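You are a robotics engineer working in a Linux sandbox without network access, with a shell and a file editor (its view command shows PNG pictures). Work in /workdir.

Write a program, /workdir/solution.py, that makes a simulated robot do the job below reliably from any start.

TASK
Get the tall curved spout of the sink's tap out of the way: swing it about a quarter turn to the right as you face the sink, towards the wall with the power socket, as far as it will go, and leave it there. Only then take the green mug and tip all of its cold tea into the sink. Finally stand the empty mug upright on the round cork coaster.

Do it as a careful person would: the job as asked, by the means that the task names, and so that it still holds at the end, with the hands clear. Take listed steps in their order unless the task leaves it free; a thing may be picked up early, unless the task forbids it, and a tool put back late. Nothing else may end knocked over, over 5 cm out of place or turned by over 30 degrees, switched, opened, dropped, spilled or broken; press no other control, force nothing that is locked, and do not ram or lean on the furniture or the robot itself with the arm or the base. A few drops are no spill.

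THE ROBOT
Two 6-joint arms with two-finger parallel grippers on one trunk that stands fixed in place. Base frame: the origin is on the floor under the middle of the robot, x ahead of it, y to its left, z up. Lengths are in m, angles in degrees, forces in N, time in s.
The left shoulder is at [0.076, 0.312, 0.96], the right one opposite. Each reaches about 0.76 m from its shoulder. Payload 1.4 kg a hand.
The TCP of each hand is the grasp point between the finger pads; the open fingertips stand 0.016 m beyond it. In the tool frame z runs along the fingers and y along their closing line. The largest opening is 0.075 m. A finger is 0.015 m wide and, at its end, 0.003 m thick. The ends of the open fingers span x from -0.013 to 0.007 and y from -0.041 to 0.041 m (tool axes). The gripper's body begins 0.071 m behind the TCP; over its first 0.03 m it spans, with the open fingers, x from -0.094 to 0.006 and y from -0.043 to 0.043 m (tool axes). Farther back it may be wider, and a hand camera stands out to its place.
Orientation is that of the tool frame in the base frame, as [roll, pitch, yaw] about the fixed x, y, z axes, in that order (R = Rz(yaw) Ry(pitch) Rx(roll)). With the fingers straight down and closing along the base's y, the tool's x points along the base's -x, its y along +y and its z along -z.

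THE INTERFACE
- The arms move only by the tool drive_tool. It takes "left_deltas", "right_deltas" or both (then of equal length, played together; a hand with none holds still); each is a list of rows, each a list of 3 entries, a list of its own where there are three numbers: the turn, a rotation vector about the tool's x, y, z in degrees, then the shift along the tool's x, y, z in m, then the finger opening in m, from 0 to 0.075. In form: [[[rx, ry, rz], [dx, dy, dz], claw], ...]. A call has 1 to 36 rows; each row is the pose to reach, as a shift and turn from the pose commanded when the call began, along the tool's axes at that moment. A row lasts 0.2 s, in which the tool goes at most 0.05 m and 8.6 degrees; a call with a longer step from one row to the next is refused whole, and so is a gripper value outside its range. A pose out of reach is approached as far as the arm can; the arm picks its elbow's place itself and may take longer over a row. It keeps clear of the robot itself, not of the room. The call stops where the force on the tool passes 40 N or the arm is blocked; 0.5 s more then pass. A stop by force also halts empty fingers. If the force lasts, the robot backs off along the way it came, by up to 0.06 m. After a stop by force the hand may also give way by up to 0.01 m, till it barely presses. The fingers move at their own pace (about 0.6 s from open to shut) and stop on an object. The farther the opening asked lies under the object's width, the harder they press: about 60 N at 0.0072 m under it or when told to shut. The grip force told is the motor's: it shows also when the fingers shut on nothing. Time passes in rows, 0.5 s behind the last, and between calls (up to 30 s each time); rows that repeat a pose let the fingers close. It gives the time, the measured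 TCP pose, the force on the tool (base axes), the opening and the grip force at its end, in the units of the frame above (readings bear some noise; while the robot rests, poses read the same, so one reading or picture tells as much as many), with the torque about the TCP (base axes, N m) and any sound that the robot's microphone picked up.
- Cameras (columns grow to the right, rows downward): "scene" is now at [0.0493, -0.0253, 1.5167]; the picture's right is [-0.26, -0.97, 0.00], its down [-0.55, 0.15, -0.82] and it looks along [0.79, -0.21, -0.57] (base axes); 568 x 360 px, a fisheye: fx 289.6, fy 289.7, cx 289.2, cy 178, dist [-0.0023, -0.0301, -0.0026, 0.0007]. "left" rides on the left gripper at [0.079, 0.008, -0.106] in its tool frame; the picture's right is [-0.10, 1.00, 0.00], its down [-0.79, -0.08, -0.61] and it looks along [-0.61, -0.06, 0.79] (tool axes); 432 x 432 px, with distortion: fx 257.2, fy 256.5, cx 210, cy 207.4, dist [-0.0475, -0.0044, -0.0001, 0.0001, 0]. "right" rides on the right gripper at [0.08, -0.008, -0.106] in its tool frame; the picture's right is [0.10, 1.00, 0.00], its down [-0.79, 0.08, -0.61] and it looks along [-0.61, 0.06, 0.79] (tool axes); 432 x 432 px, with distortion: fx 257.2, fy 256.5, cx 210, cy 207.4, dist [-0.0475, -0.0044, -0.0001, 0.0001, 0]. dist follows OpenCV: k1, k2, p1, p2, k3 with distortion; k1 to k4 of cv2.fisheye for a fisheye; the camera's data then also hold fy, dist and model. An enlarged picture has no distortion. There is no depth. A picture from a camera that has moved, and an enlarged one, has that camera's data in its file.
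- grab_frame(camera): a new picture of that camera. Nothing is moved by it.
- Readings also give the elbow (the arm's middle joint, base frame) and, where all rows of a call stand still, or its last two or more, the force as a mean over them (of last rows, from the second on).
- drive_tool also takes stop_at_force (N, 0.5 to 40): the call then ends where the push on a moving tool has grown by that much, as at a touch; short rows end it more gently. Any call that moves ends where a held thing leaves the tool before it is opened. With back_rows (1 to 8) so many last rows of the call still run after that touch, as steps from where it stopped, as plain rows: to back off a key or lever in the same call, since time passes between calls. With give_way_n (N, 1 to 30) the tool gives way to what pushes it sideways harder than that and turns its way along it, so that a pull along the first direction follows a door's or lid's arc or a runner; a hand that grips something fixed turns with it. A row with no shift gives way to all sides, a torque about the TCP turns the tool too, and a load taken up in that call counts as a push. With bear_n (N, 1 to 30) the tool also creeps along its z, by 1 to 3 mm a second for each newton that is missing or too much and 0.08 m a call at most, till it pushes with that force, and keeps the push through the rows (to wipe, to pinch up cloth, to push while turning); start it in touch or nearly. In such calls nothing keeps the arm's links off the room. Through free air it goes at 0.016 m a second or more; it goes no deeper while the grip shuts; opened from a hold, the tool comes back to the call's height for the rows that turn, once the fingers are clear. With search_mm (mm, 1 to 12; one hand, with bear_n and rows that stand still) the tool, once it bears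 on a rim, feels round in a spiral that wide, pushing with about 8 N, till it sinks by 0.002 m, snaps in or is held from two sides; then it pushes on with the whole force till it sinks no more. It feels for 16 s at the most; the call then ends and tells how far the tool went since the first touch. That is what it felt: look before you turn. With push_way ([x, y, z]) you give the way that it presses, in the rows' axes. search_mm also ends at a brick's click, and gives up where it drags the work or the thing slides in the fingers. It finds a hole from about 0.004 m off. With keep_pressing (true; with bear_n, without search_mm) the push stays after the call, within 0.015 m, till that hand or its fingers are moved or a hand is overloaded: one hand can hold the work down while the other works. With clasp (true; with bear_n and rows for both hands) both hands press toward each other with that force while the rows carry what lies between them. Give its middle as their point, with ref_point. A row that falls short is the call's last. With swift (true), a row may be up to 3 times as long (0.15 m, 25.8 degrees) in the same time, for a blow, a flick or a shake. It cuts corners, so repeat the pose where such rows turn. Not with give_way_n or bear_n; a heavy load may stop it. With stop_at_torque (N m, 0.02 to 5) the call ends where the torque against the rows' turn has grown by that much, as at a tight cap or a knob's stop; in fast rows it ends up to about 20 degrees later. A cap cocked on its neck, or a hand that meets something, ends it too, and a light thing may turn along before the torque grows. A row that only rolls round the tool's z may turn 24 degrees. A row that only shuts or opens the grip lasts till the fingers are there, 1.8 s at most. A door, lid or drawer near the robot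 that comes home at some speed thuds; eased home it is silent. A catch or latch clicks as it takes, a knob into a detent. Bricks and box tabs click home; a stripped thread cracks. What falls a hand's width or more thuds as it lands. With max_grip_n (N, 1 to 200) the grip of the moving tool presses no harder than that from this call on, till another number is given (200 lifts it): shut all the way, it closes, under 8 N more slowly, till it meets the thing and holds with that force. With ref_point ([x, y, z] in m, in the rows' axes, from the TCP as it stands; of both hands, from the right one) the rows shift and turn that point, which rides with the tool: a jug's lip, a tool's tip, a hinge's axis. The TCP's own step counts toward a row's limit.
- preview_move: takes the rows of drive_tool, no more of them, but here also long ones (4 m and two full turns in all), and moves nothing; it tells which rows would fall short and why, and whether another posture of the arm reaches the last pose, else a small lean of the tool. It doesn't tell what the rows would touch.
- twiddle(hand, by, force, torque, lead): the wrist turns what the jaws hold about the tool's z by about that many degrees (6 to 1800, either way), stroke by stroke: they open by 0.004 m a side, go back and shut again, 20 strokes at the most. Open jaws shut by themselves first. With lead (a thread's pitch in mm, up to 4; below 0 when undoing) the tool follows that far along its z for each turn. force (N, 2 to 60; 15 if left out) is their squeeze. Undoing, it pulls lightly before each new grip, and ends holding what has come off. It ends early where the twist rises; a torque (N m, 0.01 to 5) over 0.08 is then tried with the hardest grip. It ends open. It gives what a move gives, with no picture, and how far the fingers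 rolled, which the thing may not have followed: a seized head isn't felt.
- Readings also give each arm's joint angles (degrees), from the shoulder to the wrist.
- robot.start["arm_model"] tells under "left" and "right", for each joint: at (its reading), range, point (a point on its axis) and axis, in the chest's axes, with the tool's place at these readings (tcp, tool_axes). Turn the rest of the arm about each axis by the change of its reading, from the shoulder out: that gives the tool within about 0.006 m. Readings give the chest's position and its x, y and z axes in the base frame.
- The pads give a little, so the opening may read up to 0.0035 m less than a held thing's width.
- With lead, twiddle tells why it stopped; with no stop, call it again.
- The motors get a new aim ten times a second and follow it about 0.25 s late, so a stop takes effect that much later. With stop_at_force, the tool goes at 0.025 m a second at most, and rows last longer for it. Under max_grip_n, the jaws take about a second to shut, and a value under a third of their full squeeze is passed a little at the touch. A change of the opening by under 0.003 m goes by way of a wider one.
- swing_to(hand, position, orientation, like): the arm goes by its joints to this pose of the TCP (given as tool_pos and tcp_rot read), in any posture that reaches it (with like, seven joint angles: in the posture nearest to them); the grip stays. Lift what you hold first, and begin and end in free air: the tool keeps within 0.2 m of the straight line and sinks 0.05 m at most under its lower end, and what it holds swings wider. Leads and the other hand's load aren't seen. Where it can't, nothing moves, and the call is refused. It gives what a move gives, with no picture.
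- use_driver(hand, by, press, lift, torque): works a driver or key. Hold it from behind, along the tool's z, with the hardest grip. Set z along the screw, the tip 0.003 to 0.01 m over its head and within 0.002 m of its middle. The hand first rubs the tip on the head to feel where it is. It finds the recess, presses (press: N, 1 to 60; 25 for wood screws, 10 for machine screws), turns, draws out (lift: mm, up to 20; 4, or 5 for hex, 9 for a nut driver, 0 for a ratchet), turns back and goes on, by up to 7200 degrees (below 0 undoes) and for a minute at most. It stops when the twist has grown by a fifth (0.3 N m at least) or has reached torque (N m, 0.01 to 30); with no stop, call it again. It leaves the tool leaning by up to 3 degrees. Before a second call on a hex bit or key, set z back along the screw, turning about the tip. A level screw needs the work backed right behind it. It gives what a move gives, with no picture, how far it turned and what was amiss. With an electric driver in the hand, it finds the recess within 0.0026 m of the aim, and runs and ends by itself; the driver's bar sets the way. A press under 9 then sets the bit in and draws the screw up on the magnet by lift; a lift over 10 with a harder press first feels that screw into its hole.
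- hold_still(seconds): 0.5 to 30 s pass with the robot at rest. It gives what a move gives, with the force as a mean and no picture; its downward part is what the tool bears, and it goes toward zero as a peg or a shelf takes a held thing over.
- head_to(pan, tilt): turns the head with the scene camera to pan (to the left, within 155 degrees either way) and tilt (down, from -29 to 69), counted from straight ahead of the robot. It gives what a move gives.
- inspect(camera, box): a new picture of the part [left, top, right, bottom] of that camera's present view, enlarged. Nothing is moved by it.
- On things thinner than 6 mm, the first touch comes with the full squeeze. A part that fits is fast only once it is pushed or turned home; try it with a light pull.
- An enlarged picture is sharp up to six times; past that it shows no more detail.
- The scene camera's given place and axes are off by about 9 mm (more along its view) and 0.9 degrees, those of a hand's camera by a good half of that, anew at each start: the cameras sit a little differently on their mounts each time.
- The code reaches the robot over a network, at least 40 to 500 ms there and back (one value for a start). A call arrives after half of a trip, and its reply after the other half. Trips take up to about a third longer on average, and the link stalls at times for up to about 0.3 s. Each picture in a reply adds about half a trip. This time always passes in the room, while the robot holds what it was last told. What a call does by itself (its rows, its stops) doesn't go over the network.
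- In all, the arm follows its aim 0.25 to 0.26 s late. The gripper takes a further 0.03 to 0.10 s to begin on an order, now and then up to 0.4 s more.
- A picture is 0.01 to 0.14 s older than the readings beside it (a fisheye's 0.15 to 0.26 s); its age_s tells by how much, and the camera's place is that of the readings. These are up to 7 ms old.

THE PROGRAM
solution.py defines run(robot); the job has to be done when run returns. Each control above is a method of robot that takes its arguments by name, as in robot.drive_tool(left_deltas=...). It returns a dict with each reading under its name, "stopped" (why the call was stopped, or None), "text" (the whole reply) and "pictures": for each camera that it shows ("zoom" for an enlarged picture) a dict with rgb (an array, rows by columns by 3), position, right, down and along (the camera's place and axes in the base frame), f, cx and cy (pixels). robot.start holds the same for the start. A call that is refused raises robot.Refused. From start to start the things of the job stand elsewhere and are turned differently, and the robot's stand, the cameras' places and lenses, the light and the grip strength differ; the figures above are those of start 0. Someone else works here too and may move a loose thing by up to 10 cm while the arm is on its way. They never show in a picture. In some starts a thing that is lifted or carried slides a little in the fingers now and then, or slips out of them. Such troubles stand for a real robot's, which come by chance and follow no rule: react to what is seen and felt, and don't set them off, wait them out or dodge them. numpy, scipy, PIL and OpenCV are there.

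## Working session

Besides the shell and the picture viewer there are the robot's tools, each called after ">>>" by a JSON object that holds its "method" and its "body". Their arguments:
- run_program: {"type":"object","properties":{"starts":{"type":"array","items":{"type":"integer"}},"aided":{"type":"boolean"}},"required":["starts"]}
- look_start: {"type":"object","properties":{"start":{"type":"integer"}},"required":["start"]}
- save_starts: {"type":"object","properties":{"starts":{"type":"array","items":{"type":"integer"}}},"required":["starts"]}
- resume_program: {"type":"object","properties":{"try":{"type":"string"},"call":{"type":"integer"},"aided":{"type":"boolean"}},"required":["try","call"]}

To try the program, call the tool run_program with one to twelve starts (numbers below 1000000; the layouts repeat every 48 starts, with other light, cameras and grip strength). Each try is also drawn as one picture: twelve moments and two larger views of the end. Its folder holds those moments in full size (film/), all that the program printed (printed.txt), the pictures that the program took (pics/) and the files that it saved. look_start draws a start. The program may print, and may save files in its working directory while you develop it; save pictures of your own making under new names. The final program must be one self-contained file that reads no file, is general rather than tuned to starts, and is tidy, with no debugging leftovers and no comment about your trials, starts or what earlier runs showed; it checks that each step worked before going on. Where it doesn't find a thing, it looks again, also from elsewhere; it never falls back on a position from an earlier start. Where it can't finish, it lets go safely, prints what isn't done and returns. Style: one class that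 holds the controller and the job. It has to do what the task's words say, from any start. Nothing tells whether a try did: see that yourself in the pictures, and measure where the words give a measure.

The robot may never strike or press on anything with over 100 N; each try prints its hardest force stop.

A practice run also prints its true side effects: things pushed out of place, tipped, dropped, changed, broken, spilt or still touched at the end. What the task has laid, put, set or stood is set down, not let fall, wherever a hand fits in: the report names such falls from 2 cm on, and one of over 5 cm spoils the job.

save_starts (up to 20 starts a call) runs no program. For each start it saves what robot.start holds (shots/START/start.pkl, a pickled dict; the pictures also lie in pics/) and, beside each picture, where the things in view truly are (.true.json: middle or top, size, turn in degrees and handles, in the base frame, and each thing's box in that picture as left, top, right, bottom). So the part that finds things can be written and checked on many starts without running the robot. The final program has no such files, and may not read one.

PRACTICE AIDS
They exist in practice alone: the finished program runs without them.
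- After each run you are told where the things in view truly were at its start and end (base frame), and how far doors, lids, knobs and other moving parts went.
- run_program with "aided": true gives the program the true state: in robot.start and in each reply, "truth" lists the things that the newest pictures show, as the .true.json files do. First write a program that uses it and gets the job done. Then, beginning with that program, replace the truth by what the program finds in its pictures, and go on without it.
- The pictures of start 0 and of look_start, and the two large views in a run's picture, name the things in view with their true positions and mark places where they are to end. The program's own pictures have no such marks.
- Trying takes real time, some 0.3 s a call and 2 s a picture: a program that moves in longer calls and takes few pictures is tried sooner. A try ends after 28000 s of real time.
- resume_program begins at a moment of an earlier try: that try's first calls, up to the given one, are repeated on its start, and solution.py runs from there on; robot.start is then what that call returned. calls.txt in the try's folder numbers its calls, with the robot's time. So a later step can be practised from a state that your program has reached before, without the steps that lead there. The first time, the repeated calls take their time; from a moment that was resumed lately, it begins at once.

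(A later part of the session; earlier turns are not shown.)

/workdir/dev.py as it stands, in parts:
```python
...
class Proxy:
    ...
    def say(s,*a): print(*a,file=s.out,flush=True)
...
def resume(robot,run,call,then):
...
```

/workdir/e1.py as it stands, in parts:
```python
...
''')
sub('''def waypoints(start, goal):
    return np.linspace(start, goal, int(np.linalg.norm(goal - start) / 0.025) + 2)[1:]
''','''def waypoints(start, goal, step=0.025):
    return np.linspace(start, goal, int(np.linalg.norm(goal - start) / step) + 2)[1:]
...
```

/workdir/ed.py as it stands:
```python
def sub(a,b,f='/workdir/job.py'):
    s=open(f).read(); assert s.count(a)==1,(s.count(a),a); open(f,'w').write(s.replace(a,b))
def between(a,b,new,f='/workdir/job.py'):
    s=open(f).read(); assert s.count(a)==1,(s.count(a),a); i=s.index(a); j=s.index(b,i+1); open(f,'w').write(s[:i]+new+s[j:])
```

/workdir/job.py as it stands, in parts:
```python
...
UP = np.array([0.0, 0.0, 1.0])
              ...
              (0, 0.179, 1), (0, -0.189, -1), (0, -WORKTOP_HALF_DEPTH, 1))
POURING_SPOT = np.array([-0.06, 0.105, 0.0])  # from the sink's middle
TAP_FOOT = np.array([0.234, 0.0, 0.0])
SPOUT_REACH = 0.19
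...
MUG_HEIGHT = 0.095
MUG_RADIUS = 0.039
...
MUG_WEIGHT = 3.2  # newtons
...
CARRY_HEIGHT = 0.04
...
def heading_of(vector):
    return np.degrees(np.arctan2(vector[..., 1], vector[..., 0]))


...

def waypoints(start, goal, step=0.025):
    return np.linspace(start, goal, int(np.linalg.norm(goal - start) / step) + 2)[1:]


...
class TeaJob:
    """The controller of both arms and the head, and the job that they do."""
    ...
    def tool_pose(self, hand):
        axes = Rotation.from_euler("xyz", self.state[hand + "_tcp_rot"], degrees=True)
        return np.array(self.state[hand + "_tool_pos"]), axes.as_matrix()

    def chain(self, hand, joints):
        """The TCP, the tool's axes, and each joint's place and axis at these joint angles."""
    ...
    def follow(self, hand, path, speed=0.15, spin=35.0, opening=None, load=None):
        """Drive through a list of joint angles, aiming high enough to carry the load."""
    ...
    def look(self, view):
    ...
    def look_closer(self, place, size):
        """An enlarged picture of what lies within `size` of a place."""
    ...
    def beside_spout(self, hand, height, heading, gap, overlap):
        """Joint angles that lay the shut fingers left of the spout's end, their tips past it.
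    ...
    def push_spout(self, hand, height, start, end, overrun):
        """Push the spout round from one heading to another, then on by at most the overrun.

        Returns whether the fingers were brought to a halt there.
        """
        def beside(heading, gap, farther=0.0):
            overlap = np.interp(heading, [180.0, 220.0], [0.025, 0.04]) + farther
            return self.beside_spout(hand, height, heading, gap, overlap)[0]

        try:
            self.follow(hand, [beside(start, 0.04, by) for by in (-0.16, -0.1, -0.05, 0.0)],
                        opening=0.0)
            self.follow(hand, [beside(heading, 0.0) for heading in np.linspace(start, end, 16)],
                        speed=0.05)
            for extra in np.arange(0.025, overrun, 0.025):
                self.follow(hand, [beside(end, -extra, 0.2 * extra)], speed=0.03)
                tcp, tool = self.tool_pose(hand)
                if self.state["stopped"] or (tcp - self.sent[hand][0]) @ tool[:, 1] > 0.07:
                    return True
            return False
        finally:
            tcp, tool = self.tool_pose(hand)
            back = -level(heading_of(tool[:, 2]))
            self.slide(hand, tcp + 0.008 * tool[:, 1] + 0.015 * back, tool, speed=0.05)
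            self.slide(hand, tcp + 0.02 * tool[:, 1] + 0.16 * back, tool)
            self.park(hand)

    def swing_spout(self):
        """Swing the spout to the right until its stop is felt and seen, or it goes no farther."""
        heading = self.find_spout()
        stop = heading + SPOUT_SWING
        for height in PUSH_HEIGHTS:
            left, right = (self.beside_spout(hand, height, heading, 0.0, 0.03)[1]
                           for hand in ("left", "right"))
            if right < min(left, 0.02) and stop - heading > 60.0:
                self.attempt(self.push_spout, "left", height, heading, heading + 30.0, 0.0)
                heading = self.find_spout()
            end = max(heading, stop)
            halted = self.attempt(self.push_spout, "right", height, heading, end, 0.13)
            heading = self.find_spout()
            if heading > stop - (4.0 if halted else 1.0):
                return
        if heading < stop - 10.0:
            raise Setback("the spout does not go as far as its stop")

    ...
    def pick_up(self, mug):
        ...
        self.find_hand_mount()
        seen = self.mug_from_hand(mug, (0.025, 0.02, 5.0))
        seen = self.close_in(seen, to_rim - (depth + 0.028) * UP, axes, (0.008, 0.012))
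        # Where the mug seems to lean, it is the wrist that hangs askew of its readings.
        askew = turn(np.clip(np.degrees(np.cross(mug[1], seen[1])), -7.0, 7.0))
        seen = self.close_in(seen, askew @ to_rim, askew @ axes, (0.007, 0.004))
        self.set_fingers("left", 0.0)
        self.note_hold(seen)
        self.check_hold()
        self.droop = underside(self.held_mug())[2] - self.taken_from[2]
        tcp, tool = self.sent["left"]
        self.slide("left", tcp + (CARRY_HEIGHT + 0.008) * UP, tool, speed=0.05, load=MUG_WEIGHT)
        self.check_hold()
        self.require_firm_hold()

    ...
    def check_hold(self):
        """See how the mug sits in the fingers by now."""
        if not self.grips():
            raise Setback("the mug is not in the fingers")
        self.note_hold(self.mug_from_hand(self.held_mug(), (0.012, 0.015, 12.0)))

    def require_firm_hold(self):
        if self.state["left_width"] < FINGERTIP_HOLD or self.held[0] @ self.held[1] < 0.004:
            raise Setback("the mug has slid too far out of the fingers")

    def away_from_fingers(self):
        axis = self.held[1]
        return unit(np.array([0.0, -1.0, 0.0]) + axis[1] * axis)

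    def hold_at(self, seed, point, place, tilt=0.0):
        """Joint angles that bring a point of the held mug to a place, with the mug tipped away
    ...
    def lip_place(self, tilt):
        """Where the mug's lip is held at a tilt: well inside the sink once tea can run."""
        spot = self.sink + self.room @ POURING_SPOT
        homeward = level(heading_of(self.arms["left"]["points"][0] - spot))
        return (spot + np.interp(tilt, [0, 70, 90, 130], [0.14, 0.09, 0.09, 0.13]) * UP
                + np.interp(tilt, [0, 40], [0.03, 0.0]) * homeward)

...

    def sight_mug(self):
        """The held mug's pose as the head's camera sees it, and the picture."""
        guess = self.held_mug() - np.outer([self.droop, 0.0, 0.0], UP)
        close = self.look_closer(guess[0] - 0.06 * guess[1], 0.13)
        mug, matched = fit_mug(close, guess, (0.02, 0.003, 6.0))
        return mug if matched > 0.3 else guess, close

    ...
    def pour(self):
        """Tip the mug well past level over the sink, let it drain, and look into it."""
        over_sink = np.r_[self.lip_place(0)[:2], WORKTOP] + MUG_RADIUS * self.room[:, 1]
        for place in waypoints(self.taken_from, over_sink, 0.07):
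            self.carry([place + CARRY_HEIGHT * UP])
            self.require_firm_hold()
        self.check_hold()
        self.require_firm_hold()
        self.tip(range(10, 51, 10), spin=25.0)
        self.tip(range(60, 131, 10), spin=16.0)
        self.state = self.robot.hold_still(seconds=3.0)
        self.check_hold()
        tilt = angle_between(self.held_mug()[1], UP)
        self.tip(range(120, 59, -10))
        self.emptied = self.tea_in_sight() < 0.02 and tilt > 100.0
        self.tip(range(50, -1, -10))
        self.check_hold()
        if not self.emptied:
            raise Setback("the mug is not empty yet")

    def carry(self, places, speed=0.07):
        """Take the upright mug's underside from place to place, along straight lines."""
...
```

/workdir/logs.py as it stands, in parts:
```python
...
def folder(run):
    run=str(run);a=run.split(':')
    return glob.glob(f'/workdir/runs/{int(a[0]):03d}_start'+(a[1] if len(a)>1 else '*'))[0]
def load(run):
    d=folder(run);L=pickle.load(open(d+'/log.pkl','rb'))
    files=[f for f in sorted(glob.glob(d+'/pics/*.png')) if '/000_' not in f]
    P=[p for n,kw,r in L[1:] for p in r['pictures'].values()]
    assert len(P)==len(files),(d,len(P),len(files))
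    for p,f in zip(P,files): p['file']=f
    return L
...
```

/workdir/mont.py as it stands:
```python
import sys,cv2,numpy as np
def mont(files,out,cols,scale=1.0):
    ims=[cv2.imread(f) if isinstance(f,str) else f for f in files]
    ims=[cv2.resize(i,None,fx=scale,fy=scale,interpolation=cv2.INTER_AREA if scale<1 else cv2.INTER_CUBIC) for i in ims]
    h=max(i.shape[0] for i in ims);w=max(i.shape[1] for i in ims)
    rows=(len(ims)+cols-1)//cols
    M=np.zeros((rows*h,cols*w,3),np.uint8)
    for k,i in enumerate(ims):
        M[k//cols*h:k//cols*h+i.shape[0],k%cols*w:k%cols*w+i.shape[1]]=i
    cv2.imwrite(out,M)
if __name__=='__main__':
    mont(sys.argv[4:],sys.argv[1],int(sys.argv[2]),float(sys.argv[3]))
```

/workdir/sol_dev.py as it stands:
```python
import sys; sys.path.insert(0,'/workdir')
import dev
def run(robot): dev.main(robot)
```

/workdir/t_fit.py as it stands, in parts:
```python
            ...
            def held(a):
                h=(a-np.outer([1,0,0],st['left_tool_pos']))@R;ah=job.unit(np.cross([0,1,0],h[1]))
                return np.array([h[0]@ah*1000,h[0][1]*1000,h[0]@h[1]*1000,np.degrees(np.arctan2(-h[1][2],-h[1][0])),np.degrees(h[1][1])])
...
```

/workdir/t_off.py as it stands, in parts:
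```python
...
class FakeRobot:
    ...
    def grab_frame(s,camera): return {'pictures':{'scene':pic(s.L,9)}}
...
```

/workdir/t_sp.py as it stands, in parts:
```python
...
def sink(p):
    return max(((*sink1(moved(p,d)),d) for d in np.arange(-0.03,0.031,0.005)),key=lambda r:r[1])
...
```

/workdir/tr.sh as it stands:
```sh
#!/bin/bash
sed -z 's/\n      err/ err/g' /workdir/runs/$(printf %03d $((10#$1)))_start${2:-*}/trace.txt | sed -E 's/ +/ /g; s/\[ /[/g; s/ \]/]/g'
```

```bash
cd /workdir && cat > solution.py <<'E'
import sys; sys.path.insert(0,'/workdir')
import dev,job,numpy as np
def then(J,px):
    def beside(heading, gap, farther=0.0):
        overlap = np.interp(heading, [180.0, 220.0], [0.025, 0.04]) + farther
        return J.beside_spout('right', 0.04, heading, gap, overlap)[0]
    J.look((0,40))
    for h in (151.5,158,164,170,176,185):
        J.follow('right',[beside(h,0)],speed=0.05)
        px.say(h,J.state['right_contact_force'])
        px.grab_frame(camera='right')
        J.look_closer(J.tool_pose('right')[0],0.08)
def run(robot): dev.resume(robot,'22:11',14,then)
E
cat > t_ov.py <<'E'
import pickle,job,numpy as np
from logs import *
L=pickle.load(open(folder('22:11')+'/log.pkl','rb'))
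class R: start=L[0][2]
J=job.TeaJob(R)
for x in (0.644,0.695):
  for y in (-0.276,-0.176,-0.126,-0.076,-0.026,0.024):
    J.sink=np.array([x,y,0.91]);o=[]
    for hand,h in (('left',150),('left',180),('right',150),('right',180),('right',240)):
        q,ov=J.beside_spout(hand,0.04,h,0,0.03);tcp,tool=J.chain(hand,q)[:2]
        o.append(f"{hand[0]}{h}: ov{ov*1000:3.0f} el{q[2]:3.0f} up{np.degrees(np.arcsin(tool[2,2])):3.0f} hd{job.heading_of(tool[:,2]):3.0f}")
    print(x,y,' | '.join(o))
E
python3 t_ov.py
```

```text
0.644 -0.276 l150: ov-44 el 28 up 24 hd-36 | l180: ov-84 el 28 up 24 hd-42 | r150: ov 30 el 71 up 16 hd  7 | r180: ov 30 el 84 up 14 hd  3 | r240: ov 24 el 33 up 30 hd  6
0.644 -0.176 l150: ov  9 el 28 up 24 hd-30 | l180: ov-21 el 28 up 24 hd-36 | r150: ov 30 el 52 up 41 hd  7 | r180: ov 30 el 80 up 14 hd 12 | r240: ov 30 el 38 up 33 hd  9
0.644 -0.126 l150: ov 26 el 35 up 22 hd-27 | l180: ov  7 el 28 up 24 hd-34 | r150: ov 29 el 37 up 40 hd  8 | r180: ov 30 el 76 up 14 hd 16 | r240: ov 30 el 42 up 20 hd  9
0.644 -0.076 l150: ov 30 el 45 up 15 hd-23 | l180: ov 27 el 36 up 22 hd-31 | r150: ov 23 el 33 up 29 hd 11 | r180: ov 30 el 70 up 14 hd 20 | r240: ov 30 el 38 up 18 hd 10
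0.644 -0.026 l150: ov 30 el 57 up 15 hd-19 | l180: ov 30 el 48 up 15 hd-27 | r150: ov  3 el 28 up 26 hd 14 | r180: ov 30 el 61 up 15 hd 24 | r240: ov 27 el 36 up 21 hd 11
0.644 0.024 l150: ov 30 el 65 up 15 hd-15 | l180: ov 30 el 61 up 15 hd-23 | r150: ov-18 el 28 up 24 hd 24 | r180: ov 30 el 49 up 15 hd 28 | r240: ov 21 el 33 up 23 hd 13
0.695 -0.276 l150: ov-84 el 28 up 24 hd-33 | l180: ov-121 el 28 up 24 hd-39 | r150: ov 30 el 43 up 16 hd  7 | r180: ov 30 el 64 up 15 hd  2 | r240: ov-16 el 28 up 24 hd -2
0.695 -0.176 l150: ov-34 el 28 up 24 hd-28 | l180: ov-61 el 28 up 24 hd-34 | r150: ov 20 el 32 up 25 hd  9 | r180: ov 30 el 58 up 15 hd 11 | r240: ov -6 el 28 up 25 hd  5
0.695 -0.126 l150: ov-12 el 28 up 24 hd-25 | l180: ov-34 el 28 up 24 hd-31 | r150: ov  5 el 28 up 25 hd 11 | r180: ov 30 el 52 up 15 hd 15 | r240: ov -5 el 28 up 24 hd  7
0.695 -0.076 l150: ov  7 el 28 up 24 hd-21 | l180: ov-10 el 28 up 24 hd-28 | r150: ov-13 el 28 up 25 hd 18 | r180: ov 30 el 42 up 15 hd 19 | r240: ov -8 el 28 up 24 hd  8
0.695 -0.026 l150: ov 21 el 32 up 24 hd-18 | l180: ov 12 el 29 up 24 hd-25 | r150: ov-34 el 28 up 24 hd 23 | r180: ov 27 el 36 up 22 hd 22 | r240: ov-14 el 28 up 24 hd 10
0.695 0.024 l150: ov 29 el 37 up 20 hd-14 | l180: ov 26 el 35 up 22 hd-22 | r150: ov-58 el 28 up 24 hd 28 | r180: ov 13 el 29 up 24 hd 26 | r240: ov-23 el 28 up 24 hd 12
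```

>>> {"method": "resume_program", "body": {"try": "022_start11", "call": 14, "aided": true}}

```text
start 11: the program ran to its end; ended at 39 s after 19 calls; force stops 0; side effects: counter sink tap spout is still touched; counter sink tap spout was not taken as far as it goes; picture: runs/023_start11/film.png
truly, at the start (base frame, m): tap spout middle [0.811, -0.037, 1.182], turned to -30.0 degrees (shut 0.0, open 60.0); mug middle [0.38, 0.318, 0.957], turned -159.0 degrees; sink bowl middle [0.644, -0.076, 0.752], turned -90.0 degrees; coaster top [0.566, 0.289, 0.916], turned 137.0 degrees; sponge middle [0.448, 0.48, 0.926]; kitchen scale middle [0.528, 0.68, 0.919], turned -90.0 degrees; coaster middle [0.566, 0.289, 0.913], turned 137.0 degrees; tumbler middle [0.628, 0.54, 0.956], turned -90.0 degrees; tap lever middle [0.878, -0.135, 0.982], turned to -0.0 degrees (shut 0.0, open 40.0); mug middle [0.488, -0.64, 0.957], turned -120.0 degrees; top service counter drawer middle [0.575, 0.593, 0.779], slid to 0.0 (shut 0.0, open 0.475)
truly, at the end (base frame, m): tap spout middle [0.801, -0.062, 1.182], turned to -10.3 degrees (shut 0.0, open 60.0); mug middle [0.38, 0.318, 0.957], turned -159.0 degrees; sink bowl middle [0.644, -0.076, 0.752], turned -90.0 degrees; coaster top [0.566, 0.289, 0.916], turned 137.0 degrees; tap lever middle [0.878, -0.135, 0.982], turned to -0.0 degrees (shut 0.0, open 40.0); sponge middle [0.448, 0.48, 0.926]; sink stopper middle [0.872, 0.114, 0.926], turned -90.0 degrees; kitchen scale middle [0.528, 0.68, 0.919], turned -90.0 degrees; coaster middle [0.566, 0.289, 0.913], turned 137.0 degrees; tumbler middle [0.628, 0.54, 0.956], turned -90.0 degrees
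truly, parts that move: tap spout turns from 0 (shut) to 60 (open) degrees: -30 at the start, -30 to -10.3 on the way, -10.3 at the end; tap lever turns from 0 (shut) to 40 (open) degrees: -0 at the start, -0 to -0 on the way, -0 at the end; top service counter drawer slides from 0 (shut) to 475 (open) mm: 0 at the start, 0 to 0 on the way, 0 at the end
```

```bash
cd /workdir && cp sol_dev.py solution.py; ./tr.sh 23 11 | cut -c1-170; python3 logs.py 23:11 6 9 12 18 7 10 13 19 2>&1 | tail -3; cat runs/023_start11/calls.txt | head -30
```

```text
2 resume r [0.719 0.041 1.142] w 0.3 q [31 68 35 -44 107 0] [0.398 0.325 0.957] 0 err [2 3 -12]
151.5 [14.3, 9.7, -0.9]
5 resume r [0.712 0.03 1.14] w 0.3 q [29 61 49 -49 101 0] [0.398 0.325 0.957] 0 err [1 9 -15]
158 [7.7, 5.8, -1.2]
8 resume r [0.701 0.014 1.143] w 0.3 q [27 49 58 -31 95 0] [0.398 0.325 0.957] 0 err [0 11 -16]
164 [6.0, 5.1, -0.7]
11 resume r [0.694 -0.001 1.142] w 0.3 q [25 44 63 -30 90 0] [0.398 0.325 0.957] 0 err [-1 15 -17]
170 [5.7, 4.3, -1.4]
14 resume r [0.689 -0.017 1.142] w 0.3 q [24 41 68 -32 89 0] [0.398 0.325 0.957] 0 err [-4 20 -17]
176 [4.2, 4.8, 0.2]
17 resume r [0.685 -0.032 1.141] w 0.3 q [23 39 72 -33 88 0] [0.398 0.325 0.957] 0 err [-10 33 -18]
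185 [-0.3, 3.7, -0.9]
1 2.0 s drive_tool
2 5.0 s drive_tool
3 5.9 s swing_to
4 8.8 s drive_tool
5 12.2 s drive_tool
6 13.1 s swing_to
7 14.2 s head_to
8 15.3 s hold_still
9 15.4 s grab_frame
10 15.6 s inspect
11 16.4 s grab_frame
12 16.6 s inspect
13 24.9 s drive_tool
14 26.1 s drive_tool
15 26.2 s grab_frame
16 28.6 s drive_tool
17 28.7 s grab_frame
18 28.8 s inspect
19 30.5 s drive_tool
20 30.6 s grab_frame
21 30.8 s inspect
22 32.7 s drive_tool
23 32.8 s grab_frame
24 32.9 s inspect
25 34.6 s drive_tool
26 34.7 s grab_frame
27 34.9 s inspect
28 36.6 s drive_tool
29 36.7 s grab_frame
30 36.8 s inspect
```

View /workdir/v/a.png

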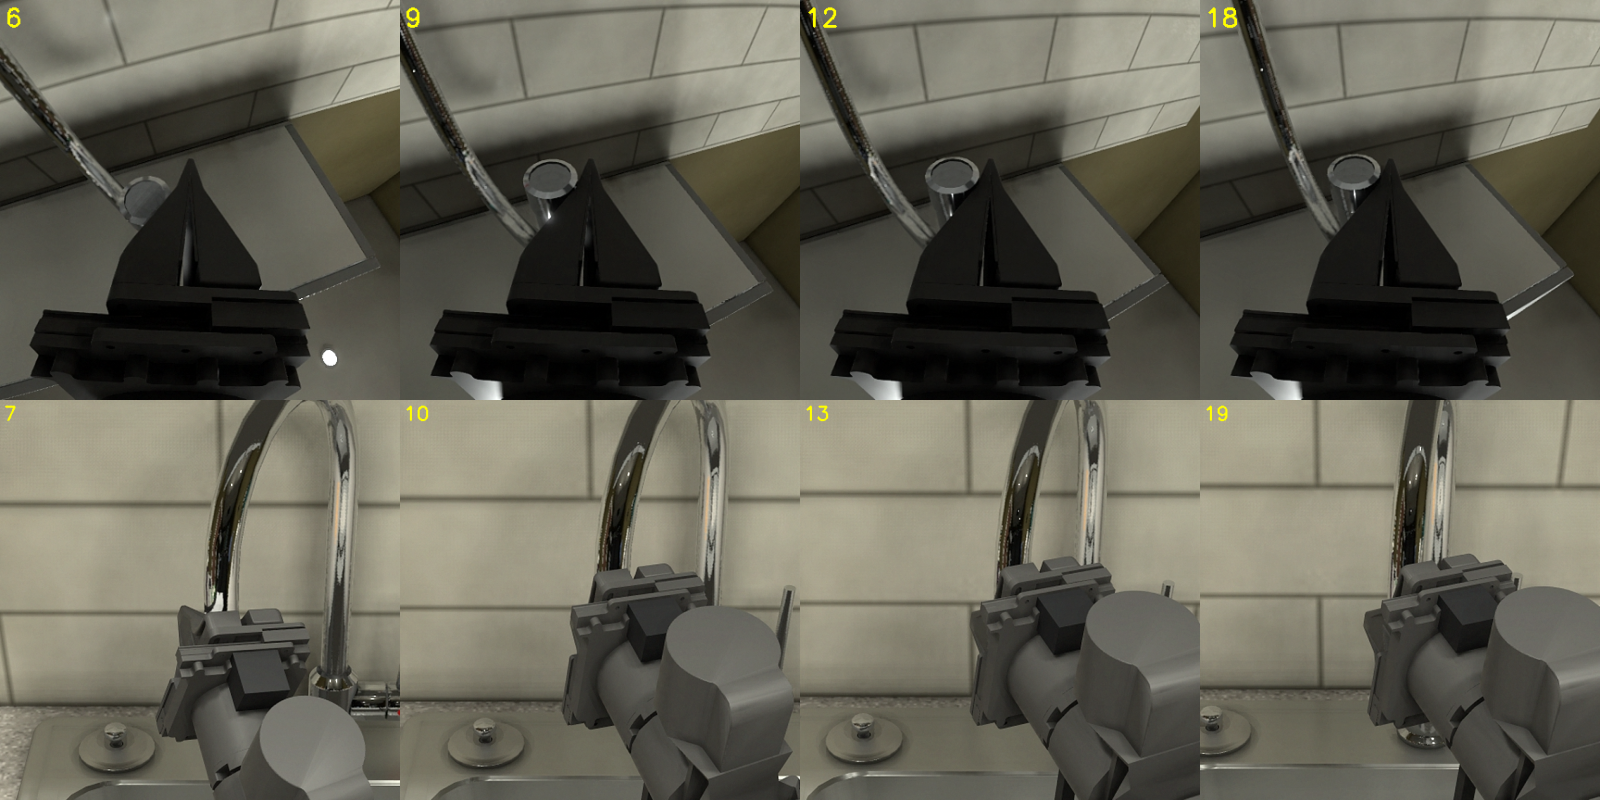

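```bash
cd /workdir && cat > e2.py <<'E'
from ed import *
between('''        try:
            self.follow(hand, [beside(start, 0.04, by)''','''        finally:''','''        stages = [[beside(heading, 0.0) for heading in part]
                  for part in np.split(np.linspace(start, end, 16), 4)]
        stages += [[beside(end, -extra, 0.2 * extra)] for extra in np.arange(0.025, overrun, 0.025)]
        try:
            self.follow(hand, [beside(start, 0.04, by) for by in (-0.16, -0.1, -0.05, 0.0)],
                        opening=0.0)
            for stage in stages:
                self.follow(hand, stage, speed=0.04)
                lag = np.linalg.norm(self.tool_pose(hand)[0] - self.sent[hand][0])
                if self.state["stopped"] or lag > 0.062:
                    return True
            return False
''')
sub('''        Returns whether the fingers were brought to a halt there.''','''        Returns whether the fingers were brought to a halt.''')
sub('''right < min(left, 0.02)''','''right < min(left, 0.026)''')
sub('''POURING_SPOT = np.array([-0.06, 0.105, 0.0])  # from the sink's middle
''','''SINK_SIDE = np.array([-0.1, 0.269, 0.0])  # from the sink's middle
POURING_SPOT = np.array([-0.06, 0.105, 0.0])
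''')
between('''        spot = self.sink + self.room @ POURING_SPOT''','''    def sight_mug''','''        side = SINK_SIDE - [0.0, MUG_RADIUS, 0.0]
        spot = side + np.interp(tilt, [0, 10, 30], [0.0, 0.6, 1.0]) * (POURING_SPOT - side)
        height = np.interp(tilt, [0, 70, 90, 130], [MUG_HEIGHT + CARRY_HEIGHT, 0.09, 0.09, 0.13])
        return self.sink + self.room @ spot + height * UP

    def tip(self, tilts, spin=35.0):
        """Take the mug through these tilts; when upright it is at the side of the sink."""
        lip, path = self.held[0] + MUG_RADIUS * self.away_from_fingers(), [self.aim["left"]]
        for tilt in tilts:
            path.append(self.hold_at(path[-1], lip, self.lip_place(tilt), tilt))
        self.follow("left", path[1:], speed=0.08, spin=spin, load=MUG_WEIGHT)

''')
between('''        over_sink = ''','''        self.state = self.robot.hold_still(seconds=3.0)''','''        self.carry([self.sink + self.room @ SINK_SIDE + CARRY_HEIGHT * UP])
        self.check_firm_hold()
        self.tip(range(10, 131, 10), spin=18.0)
''')
sub('''        self.check_hold()
        self.require_firm_hold()
''','''        self.check_firm_hold()
''')
sub('''    def require_firm_hold(self):
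''','''    def check_firm_hold(self):
        self.check_hold()
''')
sub('''def waypoints(start, goal, step=0.025):
    return np.linspace(start, goal, int(np.linalg.norm(goal - start) / step) + 2)[1:]
''','''def waypoints(start, goal):
    return np.linspace(start, goal, int(np.linalg.norm(goal - start) / 0.025) + 2)[1:]
''')
E
python3 e2.py && sed -n '/def lip_place/,/def sight_coaster/p' job.py; python3 - <<'E'
import glob,json,numpy as np
for s in range(32):
    f=glob.glob(f'/workdir/shots/{s}/pics/*scene*.true.json')
    if not f: continue
    T=json.load(open(f[0]));T=T if isinstance(T,list) else T.get('things',T)
    g={t['name']:t for t in T if t['name']!='mug' or t['centre'][1]>-0.45}
    c=[t for t in T if t['name']=='coaster']
    print(s,g.get('sink bowl',{}).get('centre'),'mug',g.get('mug',{}).get('centre'),g.get('mug',{}).get('yaw'),'coaster',c and (c[0].get('top') or c[0].get('centre')))
E
```

```text
    def lip_place(self, tilt):
        """Where the mug's lip is held at a tilt: well inside the sink once tea can run."""
        side = SINK_SIDE - [0.0, MUG_RADIUS, 0.0]
        spot = side + np.interp(tilt, [0, 10, 30], [0.0, 0.6, 1.0]) * (POURING_SPOT - side)
        height = np.interp(tilt, [0, 70, 90, 130], [MUG_HEIGHT + CARRY_HEIGHT, 0.09, 0.09, 0.13])
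        return self.sink + self.room @ spot + height * UP

    def tip(self, tilts, spin=35.0):
        """Take the mug through these tilts; when upright it is at the side of the sink."""
        lip, path = self.held[0] + MUG_RADIUS * self.away_from_fingers(), [self.aim["left"]]
        for tilt in tilts:
            path.append(self.hold_at(path[-1], lip, self.lip_place(tilt), tilt))
        self.follow("left", path[1:], speed=0.08, spin=spin, load=MUG_WEIGHT)

    def sight_mug(self):
        """The held mug's pose as the head's camera sees it, and the picture."""
        guess = self.held_mug() - np.outer([self.droop, 0.0, 0.0], UP)
        close = self.look_closer(guess[0] - 0.06 * guess[1], 0.13)
        mug, matched = fit_mug(close, guess, (0.02, 0.003, 6.0))
        return mug if matched > 0.3 else guess, close

    def tea_in_sight(self):
        """The share of the held mug's mouth in which the head's camera sees tea."""
        mug, close = self.sight_mug()
        mouth = mug[0] + np.linspace(0.1, 1.0, 10)[:, None, None] * (mug_rings(mug)[0] - mug[0])
        return sample(tea_mask(close), project(close, mouth)).mean()

    def pour(self):
        """Tip the mug well past level over the sink, let it drain, and look into it."""
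        self.carry([self.sink + self.room @ SINK_SIDE + CARRY_HEIGHT * UP])
        self.check_firm_hold()
        self.tip(range(10, 131, 10), spin=18.0)
        self.state = self.robot.hold_still(seconds=3.0)
        self.check_hold()
        tilt = angle_between(self.held_mug()[1], UP)
        self.tip(range(120, 59, -10))
        self.emptied = self.tea_in_sight() < 0.02 and tilt > 100.0
        self.tip(range(50, -1, -10))
        self.check_hold()
        if not self.emptied:
            raise Setback("the mug is not empty yet")

    def carry(self, places, speed=0.07):
        """Take the upright mug's underside from place to place, along straight lines."""
        path = [self.aim["left"]]
        here = underside(self.held_mug(path[0])) - self.droop * UP
        for point in np.vstack([waypoints(*leg) for leg in zip([here, *places], places)]):
            mug = self.held_mug(path[-1])
            foot = point + mug_foot(mug) - underside(mug)
            path.append(self.hold_at(path[-1], mug_foot(self.held), foot))
        self.follow("left", path[1:], speed=speed, load=MUG_WEIGHT)

    def lower(self, place):
        """Bring the mug down on a place and hand its weight over."""
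        self.carry([place - 0.004 * UP], speed=0.03)
        self.follow("left", [self.aim["left"]], load=0.0)
        self.droop = underside(self.held_mug())[2] - place[2]

    def sight_coaster(self):
0 [0.644, -0.176, 0.752] mug [0.469, 0.153, 0.957] 52.0 coaster [0.651, 0.224, 0.916]
1 [0.644, -0.176, 0.752] mug [0.393, 0.178, 0.957] 63.0 coaster [0.642, 0.184, 0.916]
2 [0.644, -0.176, 0.752] mug [0.451, 0.184, 0.957] 166.0 coaster [0.608, 0.256, 0.916]
3 [0.644, -0.076, 0.752] mug [0.415, 0.306, 0.957] 111.0 coaster [0.596, 0.255, 0.916]
4 [0.644, -0.076, 0.752] mug [0.374, 0.223, 0.957] -119.0 coaster [0.502, 0.362, 0.916]
5 [0.644, -0.176, 0.752] mug [0.428, 0.22, 0.957] 56.0 coaster [0.712, 0.153, 0.916]
6 [0.644, -0.276, 0.752] mug [0.414, 0.067, 0.957] 87.0 coaster [0.69, 0.067, 0.916]
7 [0.644, -0.126, 0.752] mug [0.394, 0.207, 0.957] -32.0 coaster [0.651, 0.228, 0.916]
8 [0.644, -0.176, 0.752] mug [0.389, 0.208, 0.957] -46.0 coaster [0.648, 0.154, 0.916]
9 [0.695, -0.226, 0.752] mug [0.463, 0.185, 0.957] 130.0 coaster [0.653, 0.112, 0.916]
10 [0.644, -0.176, 0.752] mug [0.398, 0.236, 0.957] 91.0 coaster [0.676, 0.181, 0.916]
11 [0.644, -0.076, 0.752] mug [0.38, 0.318, 0.957] -159.0 coaster [0.566, 0.289, 0.916]
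12 [0.695, -0.026, 0.752] mug [0.476, 0.401, 0.957] -162.0 coaster [0.713, 0.297, 0.916]
13 [0.644, -0.176, 0.752] mug [0.398, 0.247, 0.957] 1.0 coaster [0.687, 0.199, 0.916]
14 [0.644, -0.076, 0.752] mug [0.412, 0.306, 0.957] -132.0 coaster [0.745, 0.292, 0.916]
15 [0.644, -0.176, 0.752] mug [0.463, 0.132, 0.957] 0.0 coaster [0.633, 0.207, 0.916]
16 [0.695, -0.026, 0.752] mug [0.511, 0.358, 0.957] 66.0 coaster [0.678, 0.4, 0.916]
17 [0.644, -0.176, 0.752] mug [0.397, 0.232, 0.957] 155.0 coaster [0.643, 0.196, 0.916]
18 [0.644, -0.176, 0.752] mug [0.417, 0.196, 0.957] 54.0 coaster [0.665, 0.204, 0.916]
19 [0.644, -0.176, 0.752] mug [0.387, 0.232, 0.957] 87.0 coaster [0.549, 0.236, 0.916]
20 [0.695, -0.026, 0.752] mug [0.497, 0.406, 0.957] -177.0 coaster [0.774, 0.36, 0.916]
21 [0.644, -0.176, 0.752] mug [0.386, 0.19, 0.957] -39.0 coaster [0.597, 0.179, 0.916]
22 [0.644, -0.076, 0.752] mug [0.418, 0.243, 0.957] -97.0 coaster [0.676, 0.307, 0.916]
23 [0.644, -0.076, 0.752] mug [0.372, 0.303, 0.957] 71.0 coaster [0.642, 0.335, 0.916]
24 [0.644, -0.126, 0.752] mug [0.382, 0.244, 0.957] -3.0 coaster [0.53, 0.214, 0.916]
25 [0.644, -0.176, 0.752] mug [0.404, 0.224, 0.957] -40.0 coaster [0.627, 0.16, 0.916]
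26 [0.644, -0.076, 0.752] mug [0.443, 0.282, 0.957] -65.0 coaster [0.732, 0.256, 0.916]
27 [0.644, -0.176, 0.752] mug [0.398, 0.175, 0.957] 60.0 coaster [0.611, 0.194, 0.916]
28 [0.644, -0.076, 0.752] mug [0.507, 0.288, 0.957] -22.0 coaster [0.666, 0.299, 0.916]
29 [0.644, -0.076, 0.752] mug [0.385, 0.262, 0.957] 36.0 coaster [0.527, 0.324, 0.916]
30 [0.644, -0.176, 0.752] mug [0.443, 0.205, 0.957] -23.0 coaster [0.648, 0.191, 0.916]
31 [0.644, 0.024, 0.752] mug [0.451, 0.354, 0.957] 59.0 coaster [0.689, 0.385, 0.916]
```

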